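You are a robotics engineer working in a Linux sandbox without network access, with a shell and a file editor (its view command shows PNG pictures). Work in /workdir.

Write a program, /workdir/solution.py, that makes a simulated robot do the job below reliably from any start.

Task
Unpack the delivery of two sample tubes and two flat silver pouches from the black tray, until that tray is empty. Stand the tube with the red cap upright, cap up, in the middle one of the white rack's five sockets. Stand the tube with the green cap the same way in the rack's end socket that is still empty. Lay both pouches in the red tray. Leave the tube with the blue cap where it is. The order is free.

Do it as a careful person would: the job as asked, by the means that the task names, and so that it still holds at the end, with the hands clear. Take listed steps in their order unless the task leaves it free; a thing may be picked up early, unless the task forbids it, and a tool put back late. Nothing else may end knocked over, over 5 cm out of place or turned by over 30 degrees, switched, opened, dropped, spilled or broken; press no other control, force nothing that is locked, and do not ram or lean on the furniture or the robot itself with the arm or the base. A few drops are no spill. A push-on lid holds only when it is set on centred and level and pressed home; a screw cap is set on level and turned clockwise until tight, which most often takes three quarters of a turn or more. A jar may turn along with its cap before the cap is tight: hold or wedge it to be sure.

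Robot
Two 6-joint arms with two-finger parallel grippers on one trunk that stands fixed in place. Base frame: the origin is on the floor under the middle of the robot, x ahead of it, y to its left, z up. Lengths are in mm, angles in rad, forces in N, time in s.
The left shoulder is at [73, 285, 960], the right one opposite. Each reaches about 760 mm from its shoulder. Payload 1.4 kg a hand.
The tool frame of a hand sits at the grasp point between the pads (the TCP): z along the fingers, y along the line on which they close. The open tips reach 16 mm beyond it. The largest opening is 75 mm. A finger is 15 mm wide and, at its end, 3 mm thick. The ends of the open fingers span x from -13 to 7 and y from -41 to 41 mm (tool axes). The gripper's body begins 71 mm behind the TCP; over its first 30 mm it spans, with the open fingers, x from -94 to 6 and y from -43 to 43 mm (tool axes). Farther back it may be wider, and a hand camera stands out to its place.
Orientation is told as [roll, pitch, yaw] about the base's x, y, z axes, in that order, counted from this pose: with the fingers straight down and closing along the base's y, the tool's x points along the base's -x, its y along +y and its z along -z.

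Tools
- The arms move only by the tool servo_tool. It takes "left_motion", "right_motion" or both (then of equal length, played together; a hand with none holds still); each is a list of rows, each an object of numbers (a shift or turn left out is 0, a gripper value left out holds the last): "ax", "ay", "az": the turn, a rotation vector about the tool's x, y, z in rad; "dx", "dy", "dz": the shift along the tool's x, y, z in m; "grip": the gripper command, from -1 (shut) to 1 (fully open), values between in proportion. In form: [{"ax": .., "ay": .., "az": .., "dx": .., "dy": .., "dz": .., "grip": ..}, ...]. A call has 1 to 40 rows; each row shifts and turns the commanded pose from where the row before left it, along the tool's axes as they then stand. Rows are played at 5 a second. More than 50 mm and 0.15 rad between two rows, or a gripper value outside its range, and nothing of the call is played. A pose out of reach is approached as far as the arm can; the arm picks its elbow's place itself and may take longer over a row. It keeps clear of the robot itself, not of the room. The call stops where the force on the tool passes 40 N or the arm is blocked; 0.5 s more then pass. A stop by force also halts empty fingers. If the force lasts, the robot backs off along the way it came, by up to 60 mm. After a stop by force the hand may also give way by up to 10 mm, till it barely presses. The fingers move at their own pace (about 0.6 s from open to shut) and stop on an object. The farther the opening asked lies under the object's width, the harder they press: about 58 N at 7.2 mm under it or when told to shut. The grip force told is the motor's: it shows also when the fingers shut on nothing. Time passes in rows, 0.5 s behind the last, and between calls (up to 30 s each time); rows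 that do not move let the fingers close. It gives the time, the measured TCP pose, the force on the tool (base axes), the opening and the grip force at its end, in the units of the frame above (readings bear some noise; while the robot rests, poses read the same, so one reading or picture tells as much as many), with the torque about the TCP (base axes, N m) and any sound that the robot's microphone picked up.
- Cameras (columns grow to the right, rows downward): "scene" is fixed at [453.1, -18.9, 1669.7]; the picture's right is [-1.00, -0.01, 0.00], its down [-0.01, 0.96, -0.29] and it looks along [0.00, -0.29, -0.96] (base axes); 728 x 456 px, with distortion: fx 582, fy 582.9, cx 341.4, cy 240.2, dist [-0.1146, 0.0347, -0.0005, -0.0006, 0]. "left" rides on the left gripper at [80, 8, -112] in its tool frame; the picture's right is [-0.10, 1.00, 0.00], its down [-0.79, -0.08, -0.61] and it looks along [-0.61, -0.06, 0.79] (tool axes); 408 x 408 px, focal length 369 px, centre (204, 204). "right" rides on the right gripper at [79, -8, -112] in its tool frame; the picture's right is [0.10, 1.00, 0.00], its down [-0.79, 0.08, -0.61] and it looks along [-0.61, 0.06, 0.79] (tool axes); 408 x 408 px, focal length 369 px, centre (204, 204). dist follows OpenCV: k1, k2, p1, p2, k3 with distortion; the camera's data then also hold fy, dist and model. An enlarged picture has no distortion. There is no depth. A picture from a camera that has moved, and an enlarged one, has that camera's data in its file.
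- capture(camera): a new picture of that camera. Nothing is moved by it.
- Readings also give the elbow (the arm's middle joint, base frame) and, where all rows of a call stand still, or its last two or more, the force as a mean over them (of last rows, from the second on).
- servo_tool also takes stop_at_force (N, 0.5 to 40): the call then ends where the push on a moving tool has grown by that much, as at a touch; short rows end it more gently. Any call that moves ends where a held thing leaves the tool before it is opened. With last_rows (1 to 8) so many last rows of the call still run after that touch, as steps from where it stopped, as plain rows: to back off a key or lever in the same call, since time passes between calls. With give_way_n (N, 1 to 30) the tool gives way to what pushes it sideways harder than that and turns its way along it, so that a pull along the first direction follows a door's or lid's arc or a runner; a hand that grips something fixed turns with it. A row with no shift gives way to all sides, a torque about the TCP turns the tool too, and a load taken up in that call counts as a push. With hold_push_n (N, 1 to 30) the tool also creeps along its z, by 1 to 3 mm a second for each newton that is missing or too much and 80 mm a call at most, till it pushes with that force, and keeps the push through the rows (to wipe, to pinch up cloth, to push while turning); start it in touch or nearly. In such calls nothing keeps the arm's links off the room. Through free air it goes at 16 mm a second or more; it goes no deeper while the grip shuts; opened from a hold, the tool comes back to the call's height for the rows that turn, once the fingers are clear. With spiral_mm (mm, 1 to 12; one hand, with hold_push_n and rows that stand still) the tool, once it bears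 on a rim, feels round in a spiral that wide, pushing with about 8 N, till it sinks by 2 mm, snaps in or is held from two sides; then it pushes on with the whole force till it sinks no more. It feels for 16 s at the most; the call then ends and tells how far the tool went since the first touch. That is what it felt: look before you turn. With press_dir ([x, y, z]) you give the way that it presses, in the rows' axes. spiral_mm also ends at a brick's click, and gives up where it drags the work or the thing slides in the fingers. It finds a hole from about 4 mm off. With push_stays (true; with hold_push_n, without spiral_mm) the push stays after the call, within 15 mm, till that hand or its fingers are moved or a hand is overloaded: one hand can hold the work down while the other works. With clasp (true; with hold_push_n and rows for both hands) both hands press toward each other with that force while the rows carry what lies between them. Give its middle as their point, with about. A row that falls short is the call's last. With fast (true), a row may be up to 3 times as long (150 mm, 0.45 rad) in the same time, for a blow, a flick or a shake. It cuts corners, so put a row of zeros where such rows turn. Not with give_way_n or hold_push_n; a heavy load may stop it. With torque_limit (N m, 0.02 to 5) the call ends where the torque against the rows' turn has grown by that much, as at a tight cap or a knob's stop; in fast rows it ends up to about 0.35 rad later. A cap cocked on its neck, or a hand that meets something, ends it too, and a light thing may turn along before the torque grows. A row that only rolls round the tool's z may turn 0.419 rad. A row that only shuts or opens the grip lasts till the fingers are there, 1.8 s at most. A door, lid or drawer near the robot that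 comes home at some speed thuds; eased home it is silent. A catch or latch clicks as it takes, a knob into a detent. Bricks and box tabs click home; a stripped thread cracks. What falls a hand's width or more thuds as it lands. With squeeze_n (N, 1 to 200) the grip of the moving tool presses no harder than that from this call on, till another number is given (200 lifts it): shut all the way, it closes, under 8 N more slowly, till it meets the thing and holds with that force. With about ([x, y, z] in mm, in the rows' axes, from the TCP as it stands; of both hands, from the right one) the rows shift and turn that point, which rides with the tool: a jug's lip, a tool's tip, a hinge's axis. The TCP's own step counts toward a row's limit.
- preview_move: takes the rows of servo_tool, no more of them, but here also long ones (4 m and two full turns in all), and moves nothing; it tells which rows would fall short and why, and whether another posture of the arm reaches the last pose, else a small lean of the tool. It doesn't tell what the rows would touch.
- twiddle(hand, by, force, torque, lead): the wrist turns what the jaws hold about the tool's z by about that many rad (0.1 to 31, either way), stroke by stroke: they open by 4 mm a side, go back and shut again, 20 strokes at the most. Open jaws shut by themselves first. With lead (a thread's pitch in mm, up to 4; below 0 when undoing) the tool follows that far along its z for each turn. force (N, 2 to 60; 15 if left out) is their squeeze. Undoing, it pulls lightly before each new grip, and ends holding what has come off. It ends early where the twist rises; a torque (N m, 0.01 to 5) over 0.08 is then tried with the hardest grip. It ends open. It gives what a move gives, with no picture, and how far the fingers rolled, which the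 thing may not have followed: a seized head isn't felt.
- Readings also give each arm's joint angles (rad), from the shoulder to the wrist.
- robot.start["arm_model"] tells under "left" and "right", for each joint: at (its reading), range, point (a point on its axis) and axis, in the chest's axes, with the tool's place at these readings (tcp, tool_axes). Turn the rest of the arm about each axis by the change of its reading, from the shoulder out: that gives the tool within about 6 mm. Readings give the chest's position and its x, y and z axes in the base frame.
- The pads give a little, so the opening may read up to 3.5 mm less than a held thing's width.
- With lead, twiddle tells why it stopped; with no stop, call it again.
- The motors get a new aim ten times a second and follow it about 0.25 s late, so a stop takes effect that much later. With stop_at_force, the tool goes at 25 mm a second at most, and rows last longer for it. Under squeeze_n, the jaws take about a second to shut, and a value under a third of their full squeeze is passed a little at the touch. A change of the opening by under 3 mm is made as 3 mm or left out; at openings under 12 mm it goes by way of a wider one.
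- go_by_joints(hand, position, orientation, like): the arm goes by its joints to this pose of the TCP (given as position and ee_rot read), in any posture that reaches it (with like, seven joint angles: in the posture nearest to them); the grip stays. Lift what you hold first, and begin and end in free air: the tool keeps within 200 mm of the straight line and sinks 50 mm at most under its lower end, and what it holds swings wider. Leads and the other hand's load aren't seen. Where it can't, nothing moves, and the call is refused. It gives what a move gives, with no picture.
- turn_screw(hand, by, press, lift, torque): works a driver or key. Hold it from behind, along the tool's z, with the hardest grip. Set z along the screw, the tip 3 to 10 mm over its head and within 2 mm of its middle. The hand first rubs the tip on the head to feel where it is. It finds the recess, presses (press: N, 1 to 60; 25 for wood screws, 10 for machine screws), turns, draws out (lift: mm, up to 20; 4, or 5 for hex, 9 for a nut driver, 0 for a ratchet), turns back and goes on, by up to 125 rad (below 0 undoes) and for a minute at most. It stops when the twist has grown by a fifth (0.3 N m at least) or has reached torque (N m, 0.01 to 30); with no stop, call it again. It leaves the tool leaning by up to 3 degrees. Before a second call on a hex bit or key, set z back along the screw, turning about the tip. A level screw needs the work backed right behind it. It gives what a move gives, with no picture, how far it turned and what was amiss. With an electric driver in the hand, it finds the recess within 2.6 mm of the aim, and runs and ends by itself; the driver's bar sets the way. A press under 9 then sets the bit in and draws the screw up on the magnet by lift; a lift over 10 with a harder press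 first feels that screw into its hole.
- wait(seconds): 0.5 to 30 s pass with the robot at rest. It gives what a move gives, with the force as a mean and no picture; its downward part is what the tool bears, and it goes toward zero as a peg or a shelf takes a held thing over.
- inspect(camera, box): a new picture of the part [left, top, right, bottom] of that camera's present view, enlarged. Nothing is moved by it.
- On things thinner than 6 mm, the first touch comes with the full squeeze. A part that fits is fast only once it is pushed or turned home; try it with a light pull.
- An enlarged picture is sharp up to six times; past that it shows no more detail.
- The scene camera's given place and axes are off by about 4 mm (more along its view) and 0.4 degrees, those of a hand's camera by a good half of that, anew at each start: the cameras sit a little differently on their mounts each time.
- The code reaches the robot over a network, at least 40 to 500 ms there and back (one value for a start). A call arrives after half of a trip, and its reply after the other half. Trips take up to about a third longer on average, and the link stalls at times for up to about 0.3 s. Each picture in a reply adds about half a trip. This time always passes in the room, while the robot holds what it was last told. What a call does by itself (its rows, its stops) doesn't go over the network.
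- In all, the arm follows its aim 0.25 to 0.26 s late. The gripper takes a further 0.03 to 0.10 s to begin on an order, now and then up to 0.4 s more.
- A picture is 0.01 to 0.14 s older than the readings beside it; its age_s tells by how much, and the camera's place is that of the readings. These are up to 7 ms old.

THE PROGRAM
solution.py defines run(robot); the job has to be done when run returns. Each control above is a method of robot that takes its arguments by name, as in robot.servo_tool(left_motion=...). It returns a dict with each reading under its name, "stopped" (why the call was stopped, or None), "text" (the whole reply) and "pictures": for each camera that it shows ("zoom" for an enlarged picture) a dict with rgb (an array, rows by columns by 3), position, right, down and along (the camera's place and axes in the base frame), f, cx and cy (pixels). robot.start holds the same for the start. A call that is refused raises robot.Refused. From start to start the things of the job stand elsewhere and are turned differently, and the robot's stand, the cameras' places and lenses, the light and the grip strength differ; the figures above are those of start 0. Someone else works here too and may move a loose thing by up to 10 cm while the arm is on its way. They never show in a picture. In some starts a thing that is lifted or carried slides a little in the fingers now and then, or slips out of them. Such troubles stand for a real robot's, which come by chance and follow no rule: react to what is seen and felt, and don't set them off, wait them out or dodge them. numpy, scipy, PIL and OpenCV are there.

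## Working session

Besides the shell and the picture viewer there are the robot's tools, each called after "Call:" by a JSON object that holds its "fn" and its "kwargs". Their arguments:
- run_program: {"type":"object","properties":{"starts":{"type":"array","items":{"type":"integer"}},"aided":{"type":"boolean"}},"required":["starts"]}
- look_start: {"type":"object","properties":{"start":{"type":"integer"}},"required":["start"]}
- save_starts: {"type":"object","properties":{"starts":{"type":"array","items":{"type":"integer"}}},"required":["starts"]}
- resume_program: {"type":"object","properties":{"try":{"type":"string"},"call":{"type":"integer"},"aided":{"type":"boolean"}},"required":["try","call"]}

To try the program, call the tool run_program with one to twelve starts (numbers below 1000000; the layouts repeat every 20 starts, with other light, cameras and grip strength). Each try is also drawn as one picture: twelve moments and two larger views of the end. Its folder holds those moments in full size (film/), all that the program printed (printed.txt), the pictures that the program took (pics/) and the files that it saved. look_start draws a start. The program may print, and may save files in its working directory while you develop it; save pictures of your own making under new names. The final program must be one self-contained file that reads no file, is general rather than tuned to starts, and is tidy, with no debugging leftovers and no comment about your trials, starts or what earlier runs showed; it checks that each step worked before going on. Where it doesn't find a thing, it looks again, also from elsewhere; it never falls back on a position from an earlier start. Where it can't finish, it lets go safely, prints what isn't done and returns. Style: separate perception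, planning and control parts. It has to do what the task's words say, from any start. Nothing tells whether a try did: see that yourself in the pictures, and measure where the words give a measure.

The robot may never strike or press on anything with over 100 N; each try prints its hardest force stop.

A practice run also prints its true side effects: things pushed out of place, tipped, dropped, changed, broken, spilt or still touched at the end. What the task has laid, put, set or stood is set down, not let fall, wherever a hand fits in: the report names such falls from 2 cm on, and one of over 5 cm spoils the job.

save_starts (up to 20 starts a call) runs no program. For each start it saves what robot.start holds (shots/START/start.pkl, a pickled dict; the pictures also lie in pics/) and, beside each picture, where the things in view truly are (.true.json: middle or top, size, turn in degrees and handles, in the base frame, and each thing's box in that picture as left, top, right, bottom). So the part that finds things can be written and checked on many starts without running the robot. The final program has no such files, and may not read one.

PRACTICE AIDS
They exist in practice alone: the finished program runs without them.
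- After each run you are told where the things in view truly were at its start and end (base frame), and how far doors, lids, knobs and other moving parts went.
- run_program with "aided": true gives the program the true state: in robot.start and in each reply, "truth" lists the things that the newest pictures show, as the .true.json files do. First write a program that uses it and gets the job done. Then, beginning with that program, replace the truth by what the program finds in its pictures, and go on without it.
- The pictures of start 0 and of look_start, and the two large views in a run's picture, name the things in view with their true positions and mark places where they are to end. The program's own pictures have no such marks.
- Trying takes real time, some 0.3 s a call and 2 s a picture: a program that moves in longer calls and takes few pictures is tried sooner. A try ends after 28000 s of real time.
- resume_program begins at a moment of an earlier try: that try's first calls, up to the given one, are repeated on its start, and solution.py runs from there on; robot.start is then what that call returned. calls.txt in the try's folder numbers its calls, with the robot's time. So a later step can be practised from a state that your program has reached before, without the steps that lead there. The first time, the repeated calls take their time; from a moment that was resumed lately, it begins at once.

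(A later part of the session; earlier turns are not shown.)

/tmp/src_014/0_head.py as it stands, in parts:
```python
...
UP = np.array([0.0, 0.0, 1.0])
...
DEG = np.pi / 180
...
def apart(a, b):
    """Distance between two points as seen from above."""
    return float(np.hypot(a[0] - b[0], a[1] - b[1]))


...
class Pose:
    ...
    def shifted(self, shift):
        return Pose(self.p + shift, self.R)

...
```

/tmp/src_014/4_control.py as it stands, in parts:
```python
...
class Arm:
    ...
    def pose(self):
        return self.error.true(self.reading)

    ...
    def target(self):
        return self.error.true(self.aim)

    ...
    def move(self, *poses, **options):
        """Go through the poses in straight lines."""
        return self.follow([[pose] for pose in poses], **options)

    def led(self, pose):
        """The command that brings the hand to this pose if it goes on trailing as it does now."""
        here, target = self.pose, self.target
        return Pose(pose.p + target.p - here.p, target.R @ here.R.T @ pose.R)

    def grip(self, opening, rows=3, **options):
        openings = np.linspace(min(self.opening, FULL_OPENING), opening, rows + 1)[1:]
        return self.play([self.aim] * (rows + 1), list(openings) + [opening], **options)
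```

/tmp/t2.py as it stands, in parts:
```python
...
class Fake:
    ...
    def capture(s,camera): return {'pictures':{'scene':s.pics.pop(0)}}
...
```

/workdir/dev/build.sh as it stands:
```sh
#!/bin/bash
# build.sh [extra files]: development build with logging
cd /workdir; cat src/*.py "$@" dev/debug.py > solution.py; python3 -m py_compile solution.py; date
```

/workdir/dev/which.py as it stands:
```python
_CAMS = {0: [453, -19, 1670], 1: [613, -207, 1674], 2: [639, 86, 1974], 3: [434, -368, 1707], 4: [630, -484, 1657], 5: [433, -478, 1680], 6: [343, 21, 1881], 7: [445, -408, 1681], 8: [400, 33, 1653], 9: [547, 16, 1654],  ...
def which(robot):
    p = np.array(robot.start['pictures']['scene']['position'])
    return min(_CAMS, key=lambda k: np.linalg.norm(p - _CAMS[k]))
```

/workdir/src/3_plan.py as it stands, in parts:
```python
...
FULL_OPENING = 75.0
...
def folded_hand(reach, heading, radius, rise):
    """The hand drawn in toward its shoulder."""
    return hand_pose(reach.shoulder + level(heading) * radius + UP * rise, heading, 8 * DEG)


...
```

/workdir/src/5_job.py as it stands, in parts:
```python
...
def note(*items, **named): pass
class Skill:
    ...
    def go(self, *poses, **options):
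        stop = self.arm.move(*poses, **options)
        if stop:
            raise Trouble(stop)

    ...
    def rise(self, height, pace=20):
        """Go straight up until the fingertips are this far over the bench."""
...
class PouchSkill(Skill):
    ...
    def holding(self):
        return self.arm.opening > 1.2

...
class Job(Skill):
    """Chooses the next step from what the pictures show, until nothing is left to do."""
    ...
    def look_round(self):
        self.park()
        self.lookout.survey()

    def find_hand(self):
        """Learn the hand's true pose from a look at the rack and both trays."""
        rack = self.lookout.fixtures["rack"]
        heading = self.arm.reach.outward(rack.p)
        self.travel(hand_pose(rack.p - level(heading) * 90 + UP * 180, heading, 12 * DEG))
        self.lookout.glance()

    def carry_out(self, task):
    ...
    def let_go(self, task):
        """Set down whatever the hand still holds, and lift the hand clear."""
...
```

```bash
cd /workdir; cat > dev/p8.py <<'Q'
def pz(job, tag):
    r = job.robot.capture(camera='right')
    note('RES', tag, [tuple(int(v) for v in t['centre']) for t in r.get('truth', []) if t['name'] == 'sample pouch' and apart(t['centre'], job.lookout.fixtures['red tray'].p) < 130])
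def run(robot):
    st = which(robot); variant = st % 4
    job = Job(robot); arm, lk = job.arm, job.lookout; job.robot = robot
    if job.idle.pose.p[1] < 150: job.idle.move(folded_hand(job.idle.reach, -65 * DEG, 240, 90))
    job.look_round(); job.find_hand()
    sk = job.tasks[2]
    comes = job.planner.laying
    def laying(room, side, held): return comes(room, side * 0.55, held)
    job.planner.laying = laying
    if variant == 3:
        pinch = job.planner.pinch
        job.planner.pinch = lambda room, p: (pinch(room, p)[0], 52.0)
    def set_down(hand, opening):
        sk.go(hand.shifted(UP * 40), pace=12)
        if sk.holding() and variant != 0:
            sk.go(hand.shifted(UP * 25), pace=10)
            sk.go(arm.led(hand.shifted(UP * 10)), pace=5)
        elif sk.holding():
            sk.go(arm.led(hand.shifted(UP * 26)), pace=8)
        note("laid", arm.pose.p - hand.p)
        arm.grip(opening, rows=10)
        sk.held = None
        sk.go(hand.shifted(UP * 45), pace=8)
        sk.rise(85, pace=15)
        arm.grip(0)
        pz(job, f'v{variant} before')
        sk.go(hand.shifted(UP * 30), pace=10, opening=0 if variant != 2 else 14)
        sk.go(arm.led(hand.shifted(UP * 4)), pace=4)
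        note('patted', arm.pose.p - hand.p, arm.pose.p - arm.target.p)
        if variant != 2: arm.grip(opening, rows=10)
        sk.go(hand.shifted(UP * 45), pace=8)
        sk.rise(85, pace=15)
        arm.grip(FULL_OPENING, rows=2); arm.grip(0)
        pz(job, f'v{variant} after')
        arm.grip(FULL_OPENING, rows=2)
    sk.set_down = set_down
    for k in range(2):
        if not lk.pouches: break
        try:
            job.carry_out(sk)
        except Trouble as t:
            note('TROUBLE', t); job.let_go(sk)
        job.look_round()
Q
dev/build.sh dev/which.py dev/p8.py
```

```text
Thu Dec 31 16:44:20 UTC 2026
```

Call:
{"fn": "run_program", "kwargs": {"starts": [0,1,2,3,4,5,6,7,8,9,10,15], "aided": true}}

```text
start 0: the program ran to its end; ended at 180 s after 72 calls; force stops 0; side effects: none; picture: runs/020_start0/film.png
truly, at the start (base frame, mm): suspension tube middle [600.0, -410.0, 786.0], turned 0.0 degrees; tube rack third socket top [540.0, -300.0, 745.0], turned 0.0 degrees; suspension tube middle [480.0, -410.0, 786.0], turned 0.0 degrees; tube rack fifth socket top [620.0, -300.0, 745.0], turned 0.0 degrees; sample pouch middle [475.0, -550.0, 750.0]; tested tray middle [508.0, -150.0, 755.0], turned 94.0 degrees; sample pouch middle [605.0, -550.0, 750.0]; particle sizer power switch middle [485.0, 60.0, 820.0], turned to 7.0 degrees (shut -7.0, open 7.0); suspension tube middle [460.0, -300.0, 787.0], turned 0.0 degrees; waste hose middle [405.0, 66.0, 641.0]; tube rack middle [540.0, -300.0, 760.0], turned 0.0 degrees; accessory tray middle [540.0, -500.0, 754.0], turned 0.0 degrees; supply hose middle [382.0, 175.0, 609.0]
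truly, at the end (base frame, mm): suspension tube middle [600.0, -410.0, 786.0], turned 0.0 degrees; tube rack third socket top [540.0, -300.0, 745.0], turned 0.0 degrees; suspension tube middle [480.0, -410.0, 786.0], turned 0.0 degrees; tube rack fifth socket top [620.0, -300.0, 745.0], turned 0.0 degrees; sample pouch middle [460.0, -164.0, 760.0]; tested tray middle [492.0, -152.0, 755.0], turned 95.0 degrees; sample pouch middle [518.0, -150.0, 766.0]; particle sizer power switch middle [485.0, 60.0, 820.0], turned to 7.0 degrees (shut -7.0, open 7.0); suspension tube middle [460.0, -300.0, 787.0], turned 0.0 degrees; accessory tray middle [540.0, -500.0, 754.0], turned 0.0 degrees; waste hose middle [405.0, 66.0, 641.0]
truly, parts that move: particle sizer power switch turns from -7 (shut) to 7 (open) degrees: 7 at the start, 7 to 7 on the way, 7 at the end; hot plate heat dial turns from 0 (shut) to 180 (open) degrees: 0 at the start, 0 to 0 on the way, 0 at the end

start 1: the program ran to its end; ended at 179 s after 73 calls; force stops 0; side effects: none; picture: runs/020_start1/film.png
truly, at the start (base frame, mm): suspension tube middle [600.0, -360.0, 786.0], turned 0.0 degrees; tube rack third socket top [540.0, -250.0, 745.0], turned 0.0 degrees; suspension tube middle [480.0, -360.0, 786.0], turned 0.0 degrees; tube rack fifth socket top [620.0, -250.0, 745.0], turned 0.0 degrees; sample pouch middle [475.0, -500.0, 750.0]; tested tray middle [543.0, -127.0, 755.0], turned 5.0 degrees; sample pouch middle [605.0, -500.0, 750.0]; suspension tube middle [460.0, -250.0, 787.0], turned 0.0 degrees; accessory tray middle [540.0, -450.0, 754.0], turned 0.0 degrees; particle sizer power switch middle [485.0, 110.0, 820.0], turned to 7.0 degrees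 (shut -7.0, open 7.0); tube rack middle [540.0, -250.0, 760.0], turned 0.0 degrees; waste hose middle [405.0, 116.0, 641.0]; supply hose middle [382.0, 225.0, 609.0]; computer mouse middle [620.0, -730.0, 759.0], turned -70.0 degrees; particle sizer bath lid middle [521.0, 238.0, 1197.0], turned to -0.0 degrees (shut 0.0, open 95.0)
truly, at the end (base frame, mm): suspension tube middle [600.0, -360.0, 786.0], turned 0.0 degrees; tube rack third socket top [540.0, -252.0, 745.0], turned 1.0 degrees; suspension tube middle [480.0, -360.0, 786.0], turned 0.0 degrees; tube rack fifth socket top [620.0, -250.0, 745.0], turned 1.0 degrees; sample pouch middle [548.0, -189.0, 764.0]; tested tray middle [543.0, -149.0, 755.0], turned 2.0 degrees; sample pouch middle [550.0, -119.0, 767.0]; particle sizer power switch middle [485.0, 110.0, 820.0], turned to 7.0 degrees (shut -7.0, open 7.0); suspension tube middle [460.0, -253.0, 787.0], turned 1.0 degrees; accessory tray middle [540.0, -450.0, 754.0], turned 0.0 degrees; waste hose middle [405.0, 116.0, 641.0]; particle sizer bath lid middle [521.0, 238.0, 1197.0], turned to -0.0 degrees (shut 0.0, open 95.0)
truly, parts that move: particle sizer power switch turns from -7 (shut) to 7 (open) degrees: 7 at the start, 7 to 7 on the way, 7 at the end; particle sizer bath lid turns from 0 (shut) to 95 (open) degrees: -0 at the start, -0 to -0 on the way, -0 at the end; hot plate heat dial turns from 0 (shut) to 180 (open) degrees: 0 at the start, 0 to 0 on the way, 0 at the end; hot plate power switch turns from -7 (shut) to 7 (open) degrees: -7 at the start, -7 to -7 on the way, -7 at the end

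start 2: the program ran to its end; ended at 172 s after 73 calls; force stops 0; side effects: none; picture: runs/020_start2/film.png
truly, at the start (base frame, mm): suspension tube middle [550.0, -410.0, 786.0], turned 0.0 degrees; tube rack third socket top [490.0, -300.0, 745.0], turned 0.0 degrees; suspension tube middle [430.0, -410.0, 786.0], turned 0.0 degrees; tube rack fifth socket top [570.0, -300.0, 745.0], turned 0.0 degrees; sample pouch middle [425.0, -550.0, 750.0]; tested tray middle [520.0, -143.0, 755.0], turned -10.0 degrees; sample pouch middle [555.0, -550.0, 750.0]; particle sizer power switch middle [435.0, 60.0, 820.0], turned to 7.0 degrees (shut -7.0, open 7.0); suspension tube middle [410.0, -300.0, 787.0], turned 0.0 degrees; waste hose middle [355.0, 66.0, 641.0]; accessory tray middle [490.0, -500.0, 754.0], turned 0.0 degrees; tube rack middle [490.0, -300.0, 760.0], turned 0.0 degrees; supply hose middle [332.0, 175.0, 609.0]; particle sizer bath lid middle [471.0, 188.0, 1197.0], turned to -0.0 degrees (shut 0.0, open 95.0)
truly, at the end (base frame, mm): suspension tube middle [553.0, -409.0, 786.0], turned 0.0 degrees; tube rack third socket top [490.0, -300.0, 745.0], turned 0.0 degrees; suspension tube middle [433.0, -409.0, 786.0], turned 0.0 degrees; tube rack fifth socket top [570.0, -300.0, 745.0], turned 0.0 degrees; sample pouch middle [498.0, -148.0, 771.0]; tested tray middle [520.0, -143.0, 755.0], turned -10.0 degrees; sample pouch middle [559.0, -549.0, 749.0]; suspension tube middle [410.0, -300.0, 787.0], turned 0.0 degrees; particle sizer power switch middle [435.0, 60.0, 820.0], turned to 7.0 degrees (shut -7.0, open 7.0); accessory tray middle [494.0, -499.0, 754.0], turned 0.0 degrees; particle sizer bath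 lid middle [471.0, 188.0, 1197.0], turned to -0.0 degrees (shut 0.0, open 95.0); tube rack middle [490.0, -300.0, 760.0], turned 0.0 degrees; waste hose middle [355.0, 66.0, 641.0]; supply hose middle [332.0, 175.0, 609.0]
truly, parts that move: particle sizer power switch turns from -7 (shut) to 7 (open) degrees: 7 at the start, 7 to 7 on the way, 7 at the end; particle sizer bath lid turns from 0 (shut) to 95 (open) degrees: -0 at the start, -0 to -0 on the way, -0 at the end
Looking again: the fingers have no hold of the pouch

start 3: the program ran to its end; ended at 190 s after 74 calls; force stops 0; side effects: none; picture: runs/020_start3/film.png
truly, at the start (base frame, mm): suspension tube middle [600.0, -410.0, 786.0], turned 0.0 degrees; tube rack third socket top [540.0, -300.0, 745.0], turned 0.0 degrees; suspension tube middle [480.0, -410.0, 786.0], turned 0.0 degrees; tube rack fifth socket top [620.0, -300.0, 745.0], turned 0.0 degrees; sample pouch middle [475.0, -550.0, 750.0]; tested tray middle [484.0, -137.0, 755.0], turned 174.0 degrees; sample pouch middle [605.0, -550.0, 750.0]; particle sizer drain key middle [402.0, 105.0, 925.0], slid to -0.0 (shut 0.0, open 3.0); particle sizer power switch middle [485.0, 60.0, 820.0], turned to 7.0 degrees (shut -7.0, open 7.0); suspension tube middle [460.0, -300.0, 787.0], turned 0.0 degrees; tube rack middle [540.0, -300.0, 760.0], turned 0.0 degrees; waste hose middle [405.0, 66.0, 641.0]; accessory tray middle [540.0, -500.0, 754.0], turned 0.0 degrees; supply hose middle [382.0, 175.0, 609.0]
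truly, at the end (base frame, mm): suspension tube middle [600.0, -410.0, 786.0], turned 0.0 degrees; tube rack third socket top [540.0, -300.0, 745.0], turned 0.0 degrees; suspension tube middle [480.0, -410.0, 786.0], turned 0.0 degrees; tube rack fifth socket top [620.0, -300.0, 745.0], turned 0.0 degrees; sample pouch middle [476.0, -186.0, 766.0]; tested tray middle [482.0, -146.0, 755.0], turned 173.0 degrees; sample pouch middle [490.0, -137.0, 763.0]; particle sizer drain key middle [402.0, 105.0, 925.0], slid to -0.0 (shut 0.0, open 3.0); suspension tube middle [460.0, -300.0, 787.0], turned 0.0 degrees; particle sizer power switch middle [485.0, 60.0, 820.0], turned to 7.0 degrees (shut -7.0, open 7.0); accessory tray middle [540.0, -500.0, 754.0], turned 0.0 degrees; tube rack middle [540.0, -300.0, 760.0], turned 0.0 degrees; waste hose middle [405.0, 66.0, 641.0]
truly, parts that move: particle sizer drain key slides from 0 (shut) to 3 (open) mm: -0 at the start, -0 to -0 on the way, -0 at the end; particle sizer power switch turns from -7 (shut) to 7 (open) degrees: 7 at the start, 7 to 7 on the way, 7 at the end; hot plate power switch turns from -7 (shut) to 7 (open) degrees: -7 at the start, -7 to -7 on the way, -7 at the end

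start 4: the program ran to its end; ended at 213 s after 73 calls; force stops 0; side effects: none; picture: runs/020_start4/film.png
truly, at the start (base frame, mm): suspension tube middle [600.0, -410.0, 786.0], turned 0.0 degrees; tube rack third socket top [540.0, -300.0, 745.0], turned 0.0 degrees; suspension tube middle [480.0, -410.0, 786.0], turned 0.0 degrees; tube rack fifth socket top [620.0, -300.0, 745.0], turned 0.0 degrees; sample pouch middle [475.0, -550.0, 750.0]; tested tray middle [558.0, -160.0, 755.0], turned -85.0 degrees; sample pouch middle [605.0, -550.0, 750.0]; suspension tube middle [460.0, -300.0, 787.0], turned 0.0 degrees; particle sizer power switch middle [485.0, 60.0, 820.0], turned to 7.0 degrees (shut -7.0, open 7.0); tube rack middle [540.0, -300.0, 760.0], turned 0.0 degrees; waste hose middle [405.0, 66.0, 641.0]; accessory tray middle [540.0, -500.0, 754.0], turned 0.0 degrees; supply hose middle [382.0, 175.0, 609.0]; particle sizer bath lid middle [521.0, 188.0, 1197.0], turned to -0.0 degrees (shut 0.0, open 95.0)
truly, at the end (base frame, mm): suspension tube middle [600.0, -411.0, 786.0], turned 0.0 degrees; tube rack third socket top [540.0, -300.0, 745.0], turned 0.0 degrees; suspension tube middle [480.0, -411.0, 786.0], turned 0.0 degrees; tube rack fifth socket top [620.0, -300.0, 745.0], turned 0.0 degrees; sample pouch middle [516.0, -170.0, 756.0]; tested tray middle [558.0, -160.0, 755.0], turned -85.0 degrees; sample pouch middle [586.0, -149.0, 762.0]; suspension tube middle [460.0, -300.0, 787.0], turned 0.0 degrees; particle sizer power switch middle [485.0, 60.0, 820.0], turned to 7.0 degrees (shut -7.0, open 7.0); particle sizer bath lid middle [521.0, 188.0, 1197.0], turned to -0.0 degrees (shut 0.0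, open 95.0); accessory tray middle [540.0, -501.0, 754.0], turned 0.0 degrees; waste hose middle [405.0, 66.0, 641.0]; tube rack middle [540.0, -300.0, 760.0], turned 0.0 degrees
truly, parts that move: particle sizer power switch turns from -7 (shut) to 7 (open) degrees: 7 at the start, 7 to 7 on the way, 7 at the end; particle sizer bath lid turns from 0 (shut) to 95 (open) degrees: -0 at the start, -0 to -0 on the way, -0 at the end; hot plate heat dial turns from 0 (shut) to 180 (open) degrees: 0 at the start, 0 to 0 on the way, 0 at the end

start 5: the program ran to its end; ended at 162 s after 73 calls; force stops 0; side effects: none; picture: runs/020_start5/film.png
truly, at the start (base frame, mm): suspension tube middle [550.0, -410.0, 786.0], turned 0.0 degrees; tube rack third socket top [490.0, -300.0, 745.0], turned 0.0 degrees; suspension tube middle [430.0, -410.0, 786.0], turned 0.0 degrees; tube rack fifth socket top [570.0, -300.0, 745.0], turned 0.0 degrees; sample pouch middle [425.0, -550.0, 750.0]; tested tray middle [487.0, -155.0, 755.0], turned -163.0 degrees; sample pouch middle [555.0, -550.0, 750.0]; particle sizer drain key middle [352.0, 105.0, 925.0], slid to -0.0 (shut 0.0, open 3.0); particle sizer power switch middle [435.0, 60.0, 820.0], turned to 7.0 degrees (shut -7.0, open 7.0); suspension tube middle [410.0, -300.0, 787.0], turned 0.0 degrees; accessory tray middle [490.0, -500.0, 754.0], turned 0.0 degrees; tube rack middle [490.0, -300.0, 760.0], turned 0.0 degrees; waste hose middle [355.0, 66.0, 641.0]; supply hose middle [332.0, 175.0, 609.0]
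truly, at the end (base frame, mm): suspension tube middle [549.0, -410.0, 786.0], turned 0.0 degrees; tube rack third socket top [490.0, -300.0, 745.0], turned 0.0 degrees; suspension tube middle [429.0, -410.0, 786.0], turned 0.0 degrees; tube rack fifth socket top [570.0, -300.0, 745.0], turned 0.0 degrees; sample pouch middle [460.0, -171.0, 768.0]; tested tray middle [487.0, -155.0, 755.0], turned -163.0 degrees; sample pouch middle [554.0, -550.0, 750.0]; particle sizer drain key middle [352.0, 105.0, 925.0], slid to -0.0 (shut 0.0, open 3.0); particle sizer power switch middle [435.0, 60.0, 820.0], turned to 7.0 degrees (shut -7.0, open 7.0); suspension tube middle [410.0, -300.0, 787.0], turned 0.0 degrees; accessory tray middle [489.0, -500.0, 754.0], turned 0.0 degrees; tube rack middle [490.0, -300.0, 760.0], turned 0.0 degrees; waste hose middle [355.0, 66.0, 641.0]; supply hose middle [332.0, 175.0, 609.0]
truly, parts that move: particle sizer drain key slides from 0 (shut) to 3 (open) mm: -0 at the start, -0 to -0 on the way, -0 at the end; particle sizer power switch turns from -7 (shut) to 7 (open) degrees: 7 at the start, 7 to 7 on the way, 7 at the end
Looking again: the fingers have no hold of the pouch

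start 6: the program ran to its end; ended at 158 s after 70 calls; force stops 0; side effects: none; picture: runs/020_start6/film.png
truly, at the start (base frame, mm): suspension tube middle [550.0, -460.0, 786.0], turned 0.0 degrees; tube rack third socket top [490.0, -350.0, 745.0], turned 0.0 degrees; suspension tube middle [430.0, -460.0, 786.0], turned 0.0 degrees; tube rack fifth socket top [570.0, -350.0, 745.0], turned 0.0 degrees; sample pouch middle [425.0, -600.0, 750.0]; tested tray middle [461.0, -185.0, 755.0], turned -178.0 degrees; sample pouch middle [555.0, -600.0, 750.0]; particle sizer cell door middle [369.0, 372.0, 962.0], turned to -0.0 degrees (shut 0.0, open 100.0); suspension tube middle [410.0, -350.0, 787.0], turned 0.0 degrees; particle sizer run key middle [352.0, 96.0, 925.0], slid to -0.0 (shut 0.0, open 3.0); tube rack middle [490.0, -350.0, 760.0], turned 0.0 degrees; particle sizer bath lid middle [471.0, 138.0, 1197.0], turned to -0.0 degrees (shut 0.0, open 95.0); particle sizer drain key middle [352.0, 55.0, 925.0], slid to -0.0 (shut 0.0, open 3.0); accessory tray middle [490.0, -550.0, 754.0], turned 0.0 degrees; particle sizer power switch middle [435.0, 10.0, 820.0], turned to 7.0 degrees (shut -7.0, open 7.0)
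truly, at the end (base frame, mm): suspension tube middle [550.0, -460.0, 786.0], turned 0.0 degrees; tube rack third socket top [490.0, -350.0, 745.0], turned 0.0 degrees; suspension tube middle [430.0, -460.0, 786.0], turned 0.0 degrees; tube rack fifth socket top [570.0, -350.0, 745.0], turned 0.0 degrees; sample pouch middle [437.0, -223.0, 766.0]; tested tray middle [461.0, -185.0, 755.0], turned -178.0 degrees; sample pouch middle [455.0, -170.0, 764.0]; particle sizer cell door middle [369.0, 372.0, 962.0], turned to -0.0 degrees (shut 0.0, open 100.0); particle sizer run key middle [352.0, 96.0, 925.0], slid to -0.0 (shut 0.0, open 3.0); suspension tube middle [410.0, -350.0, 787.0], turned 0.0 degrees; particle sizer bath lid middle [471.0, 138.0, 1197.0], turned to -0.0 degrees (shut 0.0, open 95.0); particle sizer drain key middle [352.0, 55.0, 925.0], slid to -0.0 (shut 0.0, open 3.0); accessory tray middle [490.0, -550.0, 754.0], turned 0.0 degrees; tube rack middle [490.0, -350.0, 760.0], turned 0.0 degrees; particle sizer power switch middle [435.0, 10.0, 820.0], turned to 7.0 degrees (shut -7.0, open 7.0)
truly, parts that move: particle sizer cell door turns from 0 (shut) to 100 (open) degrees: -0 at the start, -0 to -0 on the way, -0 at the end; particle sizer run key slides from 0 (shut) to 3 (open) mm: -0 at the start, -0 to -0 on the way, -0 at the end; particle sizer bath lid turns from 0 (shut) to 95 (open) degrees: -0 at the start, -0 to -0 on the way, -0 at the end; particle sizer drain key slides from 0 (shut) to 3 (open) mm: -0 at the start, -0 to -0 on the way, -0 at the end; particle sizer power switch turns from -7 (shut) to 7 (open) degrees: 7 at the start, 7 to 7 on the way, 7 at the end

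start 7: the program ran to its end; ended at 163 s after 69 calls; force stops 0; side effects: none; picture: runs/020_start7/film.png
truly, at the start (base frame, mm): suspension tube middle [550.0, -360.0, 786.0], turned 0.0 degrees; tube rack third socket top [490.0, -250.0, 745.0], turned 0.0 degrees; suspension tube middle [430.0, -360.0, 786.0], turned 0.0 degrees; tube rack fifth socket top [570.0, -250.0, 745.0], turned 0.0 degrees; sample pouch middle [425.0, -500.0, 750.0]; tested tray middle [502.0, -102.0, 755.0], turned -9.0 degrees; sample pouch middle [555.0, -500.0, 750.0]; suspension tube middle [410.0, -250.0, 787.0], turned 0.0 degrees; particle sizer power switch middle [435.0, 110.0, 820.0], turned to 7.0 degrees (shut -7.0, open 7.0); tube rack middle [490.0, -250.0, 760.0], turned 0.0 degrees; accessory tray middle [490.0, -450.0, 754.0], turned 0.0 degrees; waste hose middle [355.0, 116.0, 641.0]; supply hose middle [332.0, 225.0, 609.0]
truly, at the end (base frame, mm): suspension tube middle [550.0, -360.0, 786.0], turned 0.0 degrees; tube rack third socket top [490.0, -250.0, 745.0], turned 0.0 degrees; suspension tube middle [430.0, -360.0, 786.0], turned 0.0 degrees; tube rack fifth socket top [570.0, -250.0, 745.0], turned 0.0 degrees; sample pouch middle [492.0, -86.0, 759.0]; tested tray middle [502.0, -102.0, 755.0], turned -9.0 degrees; sample pouch middle [578.0, -492.0, 749.0]; particle sizer power switch middle [435.0, 110.0, 820.0], turned to 7.0 degrees (shut -7.0, open 7.0); suspension tube middle [410.0, -250.0, 787.0], turned 0.0 degrees; accessory tray middle [490.0, -450.0, 754.0], turned 0.0 degrees; waste hose middle [355.0, 116.0, 641.0]; tube rack middle [490.0, -250.0, 760.0], turned 0.0 degrees
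truly, parts that move: particle sizer power switch turns from -7 (shut) to 7 (open) degrees: 7 at the start, 7 to 7 on the way, 7 at the end; hot plate heat dial turns from 0 (shut) to 180 (open) degrees: 0 at the start, 0 to 0 on the way, 0 at the end

start 8: the program ran to its end; ended at 169 s after 72 calls; force stops 0; side effects: none; picture: runs/020_start8/film.png
truly, at the start (base frame, mm): suspension tube middle [550.0, -410.0, 786.0], turned 0.0 degrees; tube rack third socket top [490.0, -300.0, 745.0], turned 0.0 degrees; suspension tube middle [430.0, -410.0, 786.0], turned 0.0 degrees; tube rack fifth socket top [570.0, -300.0, 745.0], turned 0.0 degrees; sample pouch middle [425.0, -550.0, 750.0]; tested tray middle [483.0, -139.0, 755.0], turned -171.0 degrees; sample pouch middle [555.0, -550.0, 750.0]; particle sizer power switch middle [435.0, 60.0, 820.0], turned to 7.0 degrees (shut -7.0, open 7.0); suspension tube middle [410.0, -300.0, 787.0], turned 0.0 degrees; tube rack middle [490.0, -300.0, 760.0], turned 0.0 degrees; waste hose middle [355.0, 66.0, 641.0]; accessory tray middle [490.0, -500.0, 754.0], turned 0.0 degrees; supply hose middle [332.0, 175.0, 609.0]
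truly, at the end (base frame, mm): suspension tube middle [550.0, -410.0, 786.0], turned 0.0 degrees; tube rack third socket top [490.0, -300.0, 745.0], turned 0.0 degrees; suspension tube middle [430.0, -410.0, 786.0], turned 0.0 degrees; tube rack fifth socket top [570.0, -300.0, 745.0], turned 0.0 degrees; sample pouch middle [487.0, -187.0, 763.0]; tested tray middle [483.0, -141.0, 755.0], turned -172.0 degrees; sample pouch middle [491.0, -144.0, 766.0]; particle sizer power switch middle [435.0, 60.0, 820.0], turned to 7.0 degrees (shut -7.0, open 7.0); suspension tube middle [410.0, -300.0, 787.0], turned 0.0 degrees; accessory tray middle [490.0, -500.0, 754.0], turned 0.0 degrees; tube rack middle [490.0, -300.0, 760.0], turned 0.0 degrees; waste hose middle [355.0, 66.0, 641.0]; supply hose middle [332.0, 175.0, 609.0]
truly, parts that move: particle sizer power switch turns from -7 (shut) to 7 (open) degrees: 7 at the start, 7 to 7 on the way, 7 at the end; hot plate heat dial turns from 0 (shut) to 180 (open) degrees: 0 at the start, 0 to 0 on the way, 0 at the end

start 9: the program ran to its end; ended at 251 s after 90 calls; force stops 0; side effects: none; picture: runs/020_start9/film.png
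truly, at the start (base frame, mm): suspension tube middle [600.0, -360.0, 786.0], turned 0.0 degrees; tube rack third socket top [540.0, -250.0, 745.0], turned 0.0 degrees; suspension tube middle [480.0, -360.0, 786.0], turned 0.0 degrees; tube rack fifth socket top [620.0, -250.0, 745.0], turned 0.0 degrees; sample pouch middle [475.0, -500.0, 750.0]; tested tray middle [476.0, -104.0, 755.0], turned 90.0 degrees; sample pouch middle [605.0, -500.0, 750.0]; suspension tube middle [460.0, -250.0, 787.0], turned 0.0 degrees; particle sizer power switch middle [485.0, 110.0, 820.0], turned to 7.0 degrees (shut -7.0, open 7.0); tube rack middle [540.0, -250.0, 760.0], turned 0.0 degrees; accessory tray middle [540.0, -450.0, 754.0], turned 0.0 degrees; waste hose middle [405.0, 116.0, 641.0]; particle sizer bath lid middle [521.0, 238.0, 1197.0], turned to -0.0 degrees (shut 0.0, open 95.0); supply hose middle [382.0, 225.0, 609.0]
truly, at the end (base frame, mm): suspension tube middle [605.0, -358.0, 786.0], turned 1.0 degrees; tube rack third socket top [540.0, -250.0, 745.0], turned 0.0 degrees; suspension tube middle [485.0, -360.0, 786.0], turned 1.0 degrees; tube rack fifth socket top [620.0, -250.0, 745.0], turned 0.0 degrees; sample pouch middle [450.0, -106.0, 755.0]; tested tray middle [476.0, -104.0, 755.0], turned 90.0 degrees; sample pouch middle [647.0, -470.0, 761.0]; particle sizer power switch middle [485.0, 110.0, 820.0], turned to 7.0 degrees (shut -7.0, open 7.0); suspension tube middle [460.0, -250.0, 787.0], turned 0.0 degrees; accessory tray middle [546.0, -450.0, 754.0], turned 1.0 degrees; particle sizer bath lid middle [521.0, 238.0, 1197.0], turned to -0.0 degrees (shut 0.0, open 95.0); waste hose middle [405.0, 116.0, 641.0]
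truly, parts that move: particle sizer power switch turns from -7 (shut) to 7 (open) degrees: 7 at the start, 7 to 7 on the way, 7 at the end; particle sizer bath lid turns from 0 (shut) to 95 (open) degrees: -0 at the start, -0 to -0 on the way, -0 at the end; hot plate heat dial turns from 0 (shut) to 180 (open) degrees: 0 at the start, 0 to 0 on the way, 0 at the end
Looking again: the red tray isn't where it stood

start 10: the program ran to its end; ended at 177 s after 72 calls; force stops 0; side effects: none; picture: runs/020_start10/film.png
truly, at the start (base frame, mm): suspension tube middle [550.0, -460.0, 786.0], turned 0.0 degrees; tube rack third socket top [490.0, -350.0, 745.0], turned 0.0 degrees; suspension tube middle [430.0, -460.0, 786.0], turned 0.0 degrees; tube rack fifth socket top [570.0, -350.0, 745.0], turned 0.0 degrees; sample pouch middle [425.0, -600.0, 750.0]; tested tray middle [539.0, -194.0, 755.0], turned -8.0 degrees; sample pouch middle [555.0, -600.0, 750.0]; particle sizer cell door middle [369.0, 372.0, 962.0], turned to 0.0 degrees (shut 0.0, open 100.0); suspension tube middle [410.0, -350.0, 787.0], turned 0.0 degrees; tube rack middle [490.0, -350.0, 760.0], turned 0.0 degrees; accessory tray middle [490.0, -550.0, 754.0], turned 0.0 degrees
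truly, at the end (base frame, mm): suspension tube middle [550.0, -460.0, 786.0], turned 0.0 degrees; tube rack third socket top [490.0, -350.0, 745.0], turned 0.0 degrees; suspension tube middle [430.0, -460.0, 786.0], turned 0.0 degrees; tube rack fifth socket top [570.0, -350.0, 745.0], turned 0.0 degrees; sample pouch middle [531.0, -218.0, 755.0]; tested tray middle [539.0, -194.0, 755.0], turned -9.0 degrees; sample pouch middle [549.0, -175.0, 768.0]; particle sizer cell door middle [369.0, 372.0, 962.0], turned to 0.0 degrees (shut 0.0, open 100.0); suspension tube middle [410.0, -350.0, 787.0], turned 0.0 degrees; accessory tray middle [490.0, -550.0, 754.0], turned 0.0 degrees; tube rack middle [490.0, -350.0, 760.0], turned 0.0 degrees
truly, parts that move: particle sizer cell door turns from 0 (shut) to 100 (open) degrees: 0 at the start, 0 to 0 on the way, 0 at the end; hot plate heat dial turns from 0 (shut) to 180 (open) degrees: 0 at the start, 0 to 0 on the way, 0 at the end; hot plate power switch turns from -7 (shut) to 7 (open) degrees: -7 at the start, -7 to -7 on the way, -7 at the end; particle sizer bath lid turns from 0 (shut) to 95 (open) degrees: -0 at the start, -0 to -0 on the way, -0 at the end

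start 15: the program ran to its end; ended at 173 s after 74 calls; force stops 0; side effects: none; picture: runs/020_start15/film.png
truly, at the start (base frame, mm): suspension tube middle [550.0, -360.0, 786.0], turned 0.0 degrees; tube rack third socket top [490.0, -250.0, 745.0], turned 0.0 degrees; suspension tube middle [430.0, -360.0, 786.0], turned 0.0 degrees; tube rack fifth socket top [570.0, -250.0, 745.0], turned 0.0 degrees; sample pouch middle [425.0, -500.0, 750.0]; tested tray middle [470.0, -100.0, 755.0], turned 89.0 degrees; sample pouch middle [555.0, -500.0, 750.0]; suspension tube middle [410.0, -250.0, 787.0], turned 0.0 degrees; particle sizer power switch middle [435.0, 110.0, 820.0], turned to 7.0 degrees (shut -7.0, open 7.0); accessory tray middle [490.0, -450.0, 754.0], turned 0.0 degrees; tube rack middle [490.0, -250.0, 760.0], turned 0.0 degrees; waste hose middle [355.0, 116.0, 641.0]; supply hose middle [332.0, 225.0, 609.0]; particle sizer bath lid middle [471.0, 238.0, 1197.0], turned to -0.0 degrees (shut 0.0, open 95.0)
truly, at the end (base frame, mm): suspension tube middle [550.0, -360.0, 786.0], turned 0.0 degrees; tube rack third socket top [490.0, -250.0, 745.0], turned 0.0 degrees; suspension tube middle [430.0, -360.0, 786.0], turned 0.0 degrees; tube rack fifth socket top [570.0, -250.0, 745.0], turned 0.0 degrees; sample pouch middle [519.0, -112.0, 769.0]; tested tray middle [470.0, -100.0, 755.0], turned 89.0 degrees; sample pouch middle [479.0, -103.0, 761.0]; particle sizer power switch middle [435.0, 110.0, 820.0], turned to 7.0 degrees (shut -7.0, open 7.0); suspension tube middle [410.0, -250.0, 787.0], turned 0.0 degrees; accessory tray middle [490.0, -450.0, 754.0], turned 0.0 degrees; particle sizer bath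 lid middle [471.0, 238.0, 1197.0], turned to -0.0 degrees (shut 0.0, open 95.0); waste hose middle [355.0, 116.0, 641.0]; tube rack middle [490.0, -250.0, 760.0], turned 0.0 degrees; supply hose middle [332.0, 225.0, 609.0]
truly, parts that move: particle sizer power switch turns from -7 (shut) to 7 (open) degrees: 7 at the start, 7 to 7 on the way, 7 at the end; particle sizer bath lid turns from 0 (shut) to 95 (open) degrees: -0 at the start, -0 to -0 on the way, -0 at the end
```

```bash
cd /workdir; for s in 0 4 8 1 5 9 2 6 10 3 7 15; do echo == $s; grep -h "RES\|patted\|laid\|TROUBLE\|closed\|pinch\|foil=" runs/020_start$s/log.txt | sed 's/.*pouches=/SURVEY /; s/z\[[^]]*\]//g; s/pinch hand.*tilt/pinch/' | cut -c1-130 | tr '\n' '|' | sed 's/\[[0-9]*s //g; s/  */ /g'; echo; done; python3 dev/caps.py 6 0.62 $(for s in 0 4 8 1 5 9 2 6 10 3 7 15; do echo 020_start$s:10-200:scene; done)
```

```text
== 0
SURVEY ((<[ 482.5 -555.1 757.7] yaw-90.0 >, 1.03), (<[ 610. -555.1 757.7] yaw-84.0 >, 1.03)) foil=0.00 out=0.00|#5] pinch=0.00|#14] closed [1. 0.5 2.8]|#23] laid [-1.6 -0.4 22.9]|#28] RES v0 before ((488, -150, 769))|#30] patted [4.9 2.1 9.2] [ 6.7 3.4 11.6]|#36] RES v0 after ((455, -156, 762))|SURVEY ((<[ 610. -555.1 757.7] yaw-84.0 >, 1.06)) foil=0.43 out=0.00|#39] pinch=38.00|#48] closed [13.4 -4.4 4.2]|#56] laid [-0. 0.4 26.5]|#61] RES v0 before ((455, -157, 762), (502, -161, 769))|#63] patted [ 0.1 -0.9 6.7] [3.4 0.3 9.6]|#69] RES v0 after ((460, -164, 760), (518, -150, 766))|SURVEY () foil=1.00 out=0.00|
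== 4
SURVEY ((<[ 475. -554.9 745.6] yaw-90.0 >, 1.03), (<[ 602.5 -554.9 745.6] yaw-84.0 >, 1.02)) foil=0.00 out=0.00|#5] pinch=0.00|#14] closed [0.8 1.1 2.6]|#22] laid [-1.1 -0.5 23.2]|#27] RES v0 before ((536, -166, 763))|#29] patted [ 3.3 1.8 16.5] [ 6.6 2.6 20.3]|#35] RES v0 after ((518, -168, 757))|SURVEY ((<[ 602.5 -554.9 745.6] yaw-84.0 >, 1.03)) foil=0.56 out=0.00|#38] pinch=38.00|#49] closed [ 7.9 -4.6 0.1]|#57] laid [ 0.2 1. 26.1]|#62] RES v0 before ((516, -167, 757), (566, -158, 766))|#64] patted [3. 1.8 7.9] [ 5.6 2.9 12.1]|#70] RES v0 after ((516, -170, 756), (586, -149, 762))|SURVEY () foil=1.06 out=0.00|
== 8
SURVEY ((<[ 417.5 -549.9 743.4] yaw-90.0 >, 1.03), (<[ 547.5 -549.9 743.4] yaw-84.0 >, 1.01)) foil=0.00 out=0.00|#5] pinch=0.00|#15] closed [ 5. 0.5 -0.1]|#23] laid [-2.8 -0.7 23.3]|#28] RES v0 before ((482, -157, 765))|#30] patted [ 1. 0.9 15.9] [ 2.4 1.2 18.4]|#36] RES v0 after ((487, -179, 762))|SURVEY ((<[ 547.5 -549.9 743.4] yaw-84.0 >, 1.03)) foil=0.52 out=0.01|#39] pinch=22.00|#48] closed [ 8.4 -2.9 1.2]|#56] laid [-0.2 0.4 26. ]|#61] RES v0 before ((486, -179, 762), (484, -134, 771))|#63] patted [ 5.2 2.6 14. ] [ 6.3 3.3 17.2]|#69] RES v0 after ((487, -187, 763), (491, -144, 766))|SURVEY () foil=0.80 out=0.02|
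== 1
SURVEY ((<[ 477.5 -489.9 746.9] yaw-90.0 >, 1.03), (<[ 605. -489.9 746.9] yaw-84.0 >, 1.02)) foil=0.00 out=0.00|#5] pinch=0.00|#14] closed [-1.2 1.5 2.4]|#23] laid [ 6.9 1.7 25.8]|#28] RES v1 before ((554, -161, 763))|#30] patted [2.7 1.5 7.9] [ 5.2 2.3 11. ]|#36] RES v1 after ((550, -190, 764))|SURVEY ((<[ 605. -489.9 746.9] yaw-84.0 >, 1.04)) foil=0.43 out=0.00|#39] pinch=36.00|#48] closed [ 8.4 -7.1 5.8]|#57] laid [ 5.7 1.2 15.2]|#62] RES v1 before ((550, -190, 764), (562, -129, 765))|#64] patted [4. 1.7 9.1] [ 5.3 2.1 11.8]|#70] RES v1 after ((548, -189, 764), (550, -119, 767))|SURVEY () foil=0.92 out=0.00|
== 5
SURVEY ((<[ 427.4 -547.5 756.8] yaw-90.0 >, 1.05), (<[ 557.4 -547.5 756.8] yaw-84.0 >, 1.05)) foil=0.00 out=0.00|#5] pinch=0.00|#15] closed [ 3.6 0.2 -0. ]|#18] TROUBLE the fingers have no hold of the pouch|#19] TROUBLE the fingers have no hold of the pouch|#20] laid [ 1.2 -2.7 46.5]|#25] RES v1 before ()|#27] patted [ 2.6 -2.6 8.6] [ 4.5 -5.4 13.7]|#33] RES v1 after ()|SURVEY ((<[ 557.4 -547.5 756.8] yaw-84.0 >, 1.06), (<[ 383.7 -541.6 756.8] yaw93.7 >, 0.50)) foil=0.00 out=0.00|#38] pinch=0.00|#48] closed [4.5 6. 7.3]|#57] laid [ 1.3 -0.9 16.3]|#62] RES v1 before ((483, -171, 767))|#64] patted [ 7.7 1.3 15.2] [10.6 2. 18.5]|#70] RES v1 after ((460, -171, 768))|SURVEY ((<[ 557.4 -547.5 756.8] yaw-84.0 >, 1.06)) foil=0.35 out=0.00|
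== 9
SURVEY ((<[ 472.6 -507.6 748.9] yaw-90.0 >, 1.05), (<[ 602.6 -507.6 748.9] yaw-84.0 >, 1.04)) foil=0.00 out=0.00|#5] pinch=0.00|#14] closed [ 6.3 -0.3 8.7]|#24] laid [ 3.7 1.1 14.4]|#29] RES v1 before ((468, -107, 757))|#31] patted [ 0.2 -0.3 14.9] [ 2.1 1.9 18.6]|#37] RES v1 after ((450, -106, 755))|SURVEY ((<[ 602.6 -507.6 748.9] yaw-84.0 >, 1.03)) foil=0.83 out=0.00|#40] pinch=36.00|#50] closed [ 7.5 -5.1 2.9]|#57] TROUBLE the red tray isn't where it stood|#66] TROUBLE the red tray isn't where it stood|#72] laid [ 7.5 -1.6 23.1]|#77] RES v1 before ((450, -106, 755))|#79] patted [ 0.7 -0.8 3.8] [ 1.5 -1. 10.4]|#85] RES v1 after ((450, -106, 755))|SURVEY ((<[ 635.5 -486.8 748.9] yaw93.5 >, 0.36)) foil=0.83 out=0.00|
== 2
SURVEY ((<[ 427.6 -552.6 754.4] yaw-90.0 >, 1.05), (<[ 557.6 -552.6 754.4] yaw-84.0 >, 1.03)) foil=0.00 out=0.00|#5] pinch=0.00|#15] closed [ 5.3 -0.8 2.9]|#19] TROUBLE the fingers have no hold of the pouch|#21] TROUBLE the fingers have no hold of the pouch|#22] laid [-0.3 -2.6 45.2]|#27] RES v2 before ()|#29] patted [-1.6 -0.8 4.3] [-1.4 -4.1 6. ]|#34] RES v2 after ()|SURVEY ((<[ 557.6 -552.6 754.4] yaw-87.0 >, 1.01), (<[ 461.4 -520.5 754.4] yaw94.5 >, 0.41)) foil=0.00 out=0.00|#39] pinch=0.00|#49] closed [6.7 0.2 1.9]|#58] laid [ 2.4 -0.9 13.3]|#63] RES v2 before ((502, -146, 771))|#65] patted [ 4.5 0.3 20.1] [ 8.5 -0.5 25.1]|#70] RES v2 after ((498, -148, 771))|SURVEY ((<[ 560.1 -550.1 754.4] yaw-84.0 >, 1.03)) foil=0.73 out=0.00|
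== 6
SURVEY ((<[ 417.6 -597.5 748.3] yaw-90.0 >, 1.05), (<[ 547.6 -597.5 748.3] yaw-84.0 >, 1.03)) foil=0.00 out=0.00|#4] pinch=0.00|#13] closed [ 5.2 -0.7 6.6]|#22] laid [ 3.4 0.5 17.9]|#27] RES v2 before ((439, -222, 766))|#29] patted [ 1.8 0.7 10.2] [ 3.7 1.5 12.9]|#34] RES v2 after ((436, -223, 766))|SURVEY ((<[ 547.6 -597.5 748.3] yaw-84.0 >, 1.05)) foil=0.59 out=0.06|#37] pinch=36.00|#46] closed [ 7.4 -3.6 2.4]|#55] laid [ 2.3 1. 13.3]|#60] RES v2 before ((437, -223, 766), (456, -169, 768))|#62] patted [4.8 2.4 8.2] [6.1 2.7 8.2]|#67] RES v2 after ((437, -223, 766), (455, -170, 764))|SURVEY () foil=1.04 out=0.06|
== 10
SURVEY ((<[ 422.5 -597.6 757. ] yaw-90.0 >, 1.04), (<[ 550. -600.1 757. ] yaw-84.0 >, 0.99)) foil=0.00 out=0.00|#4] pinch=0.00|#13] closed [ 4.3 -0.3 2.6]|#22] laid [ 1.9 -1.4 17.5]|#27] RES v2 before ((541, -207, 763))|#29] patted [ 0.7 -0. 9. ] [ 3.5 -0.8 12.1]|#34] RES v2 after ((533, -215, 758))|SURVEY ((<[ 550. -600.1 757. ] yaw-84.0 >, 1.02)) foil=0.79 out=0.00|#37] pinch=32.00|#48] closed [10.9 -5.6 1.1]|#57] laid [ 3. 1.2 14.9]|#62] RES v2 before ((532, -217, 755), (550, -173, 771))|#64] patted [ 8. 2. 12.6] [11. 2.2 15.4]|#69] RES v2 after ((531, -218, 755), (549, -175, 768))|SURVEY () foil=1.07 out=0.00|
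== 3
SURVEY ((<[ 464.9 -549.9 751. ] yaw-90.0 >, 1.06), (<[ 594.9 -552.4 751. ] yaw-84.0 >, 1.05)) foil=0.00 out=0.00|#5] pinch=0.00|#15] closed [11.9 -3.2 5.5]|#24] laid [-0.7 -0.8 13.9]|#29] RES v3 before ((480, -163, 761))|#31] patted [2.1 0.9 8.6] [ 3.6 1. 11.2]|#37] RES v3 after ((472, -187, 767))|SURVEY ((<[ 594.9 -552.4 751. ] yaw-84.0 >, 1.06)) foil=0.46 out=0.00|#40] pinch=38.00|#49] closed [13.2 -5.5 9.4]|#58] laid [ 0.8 0.6 12.3]|#63] RES v3 before ((473, -184, 765), (489, -134, 765))|#65] patted [-0.3 0.9 4.7] [1.9 1.5 6.5]|#71] RES v3 after ((476, -186, 766), (490, -137, 763))|SURVEY () foil=0.93 out=0.00|
== 7
SURVEY ((<[ 429.9 -492.5 747. ] yaw-90.0 >, 1.04), (<[ 559.9 -495. 747. ] yaw-84.0 >, 1.04)) foil=0.00 out=0.00|#5] pinch=0.00|#15] closed [17.1 -1.9 9.4]|#24] laid [-1.4 0.8 20.4]|#29] RES v3 before ((492, -111, 763))|#31] patted [-0.7 1.2 12.1] [-2.1 2. 11.1]|#37] RES v3 after ((492, -86, 759))|SURVEY ((<[ 559.9 -495. 747. ] yaw-84.0 >, 1.06)) foil=0.58 out=0.00|#40] pinch=22.00|#50] closed [15.4 -3.6 7.6]|#50] TROUBLE the fingers have no hold of the pouch|#51] laid [-9. 3.5 22. ]|#56] RES v3 before ((492, -86, 759))|#58] patted [ 1.2 0. 10.7] [-0.8 -0.4 10.5]|#64] RES v3 after ((492, -86, 759))|SURVEY ((<[ 582.4 -487.5 747. ] yaw-90.0 >, 1.04)) foil=0.58 out=0.00|
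== 15
SURVEY ((<[ 420. -494.8 742.8] yaw-90.0 >, 1.07), (<[ 550. -494.8 742.8] yaw-84.0 >, 1.04)) foil=0.00 out=0.00|#5] pinch=0.00|#14] closed [ 9.2 -0.5 5.1]|#23] laid [ 1.7 0.7 12.8]|#28] RES v3 before ((482, -108, 762))|#30] patted [ 1.3 0.7 10.3] [ 3.9 1.7 14.6]|#36] RES v3 after ((500, -110, 763))|SURVEY ((<[ 550. -497.3 742.8] yaw-84.0 >, 1.05)) foil=0.73 out=0.03|#39] pinch=18.00|#49] closed [11.3 -3.3 5.1]|#58] laid [ 1.7 1.4 14.5]|#63] RES v3 before ((510, -112, 765), (464, -102, 764))|#65] patted [-1. 1. 4.5] [-0.7 2.7 5.7]|#71] RES v3 after ((519, -112, 769), (479, -103, 761))|SURVEY () foil=1.15 out=0.10|
```

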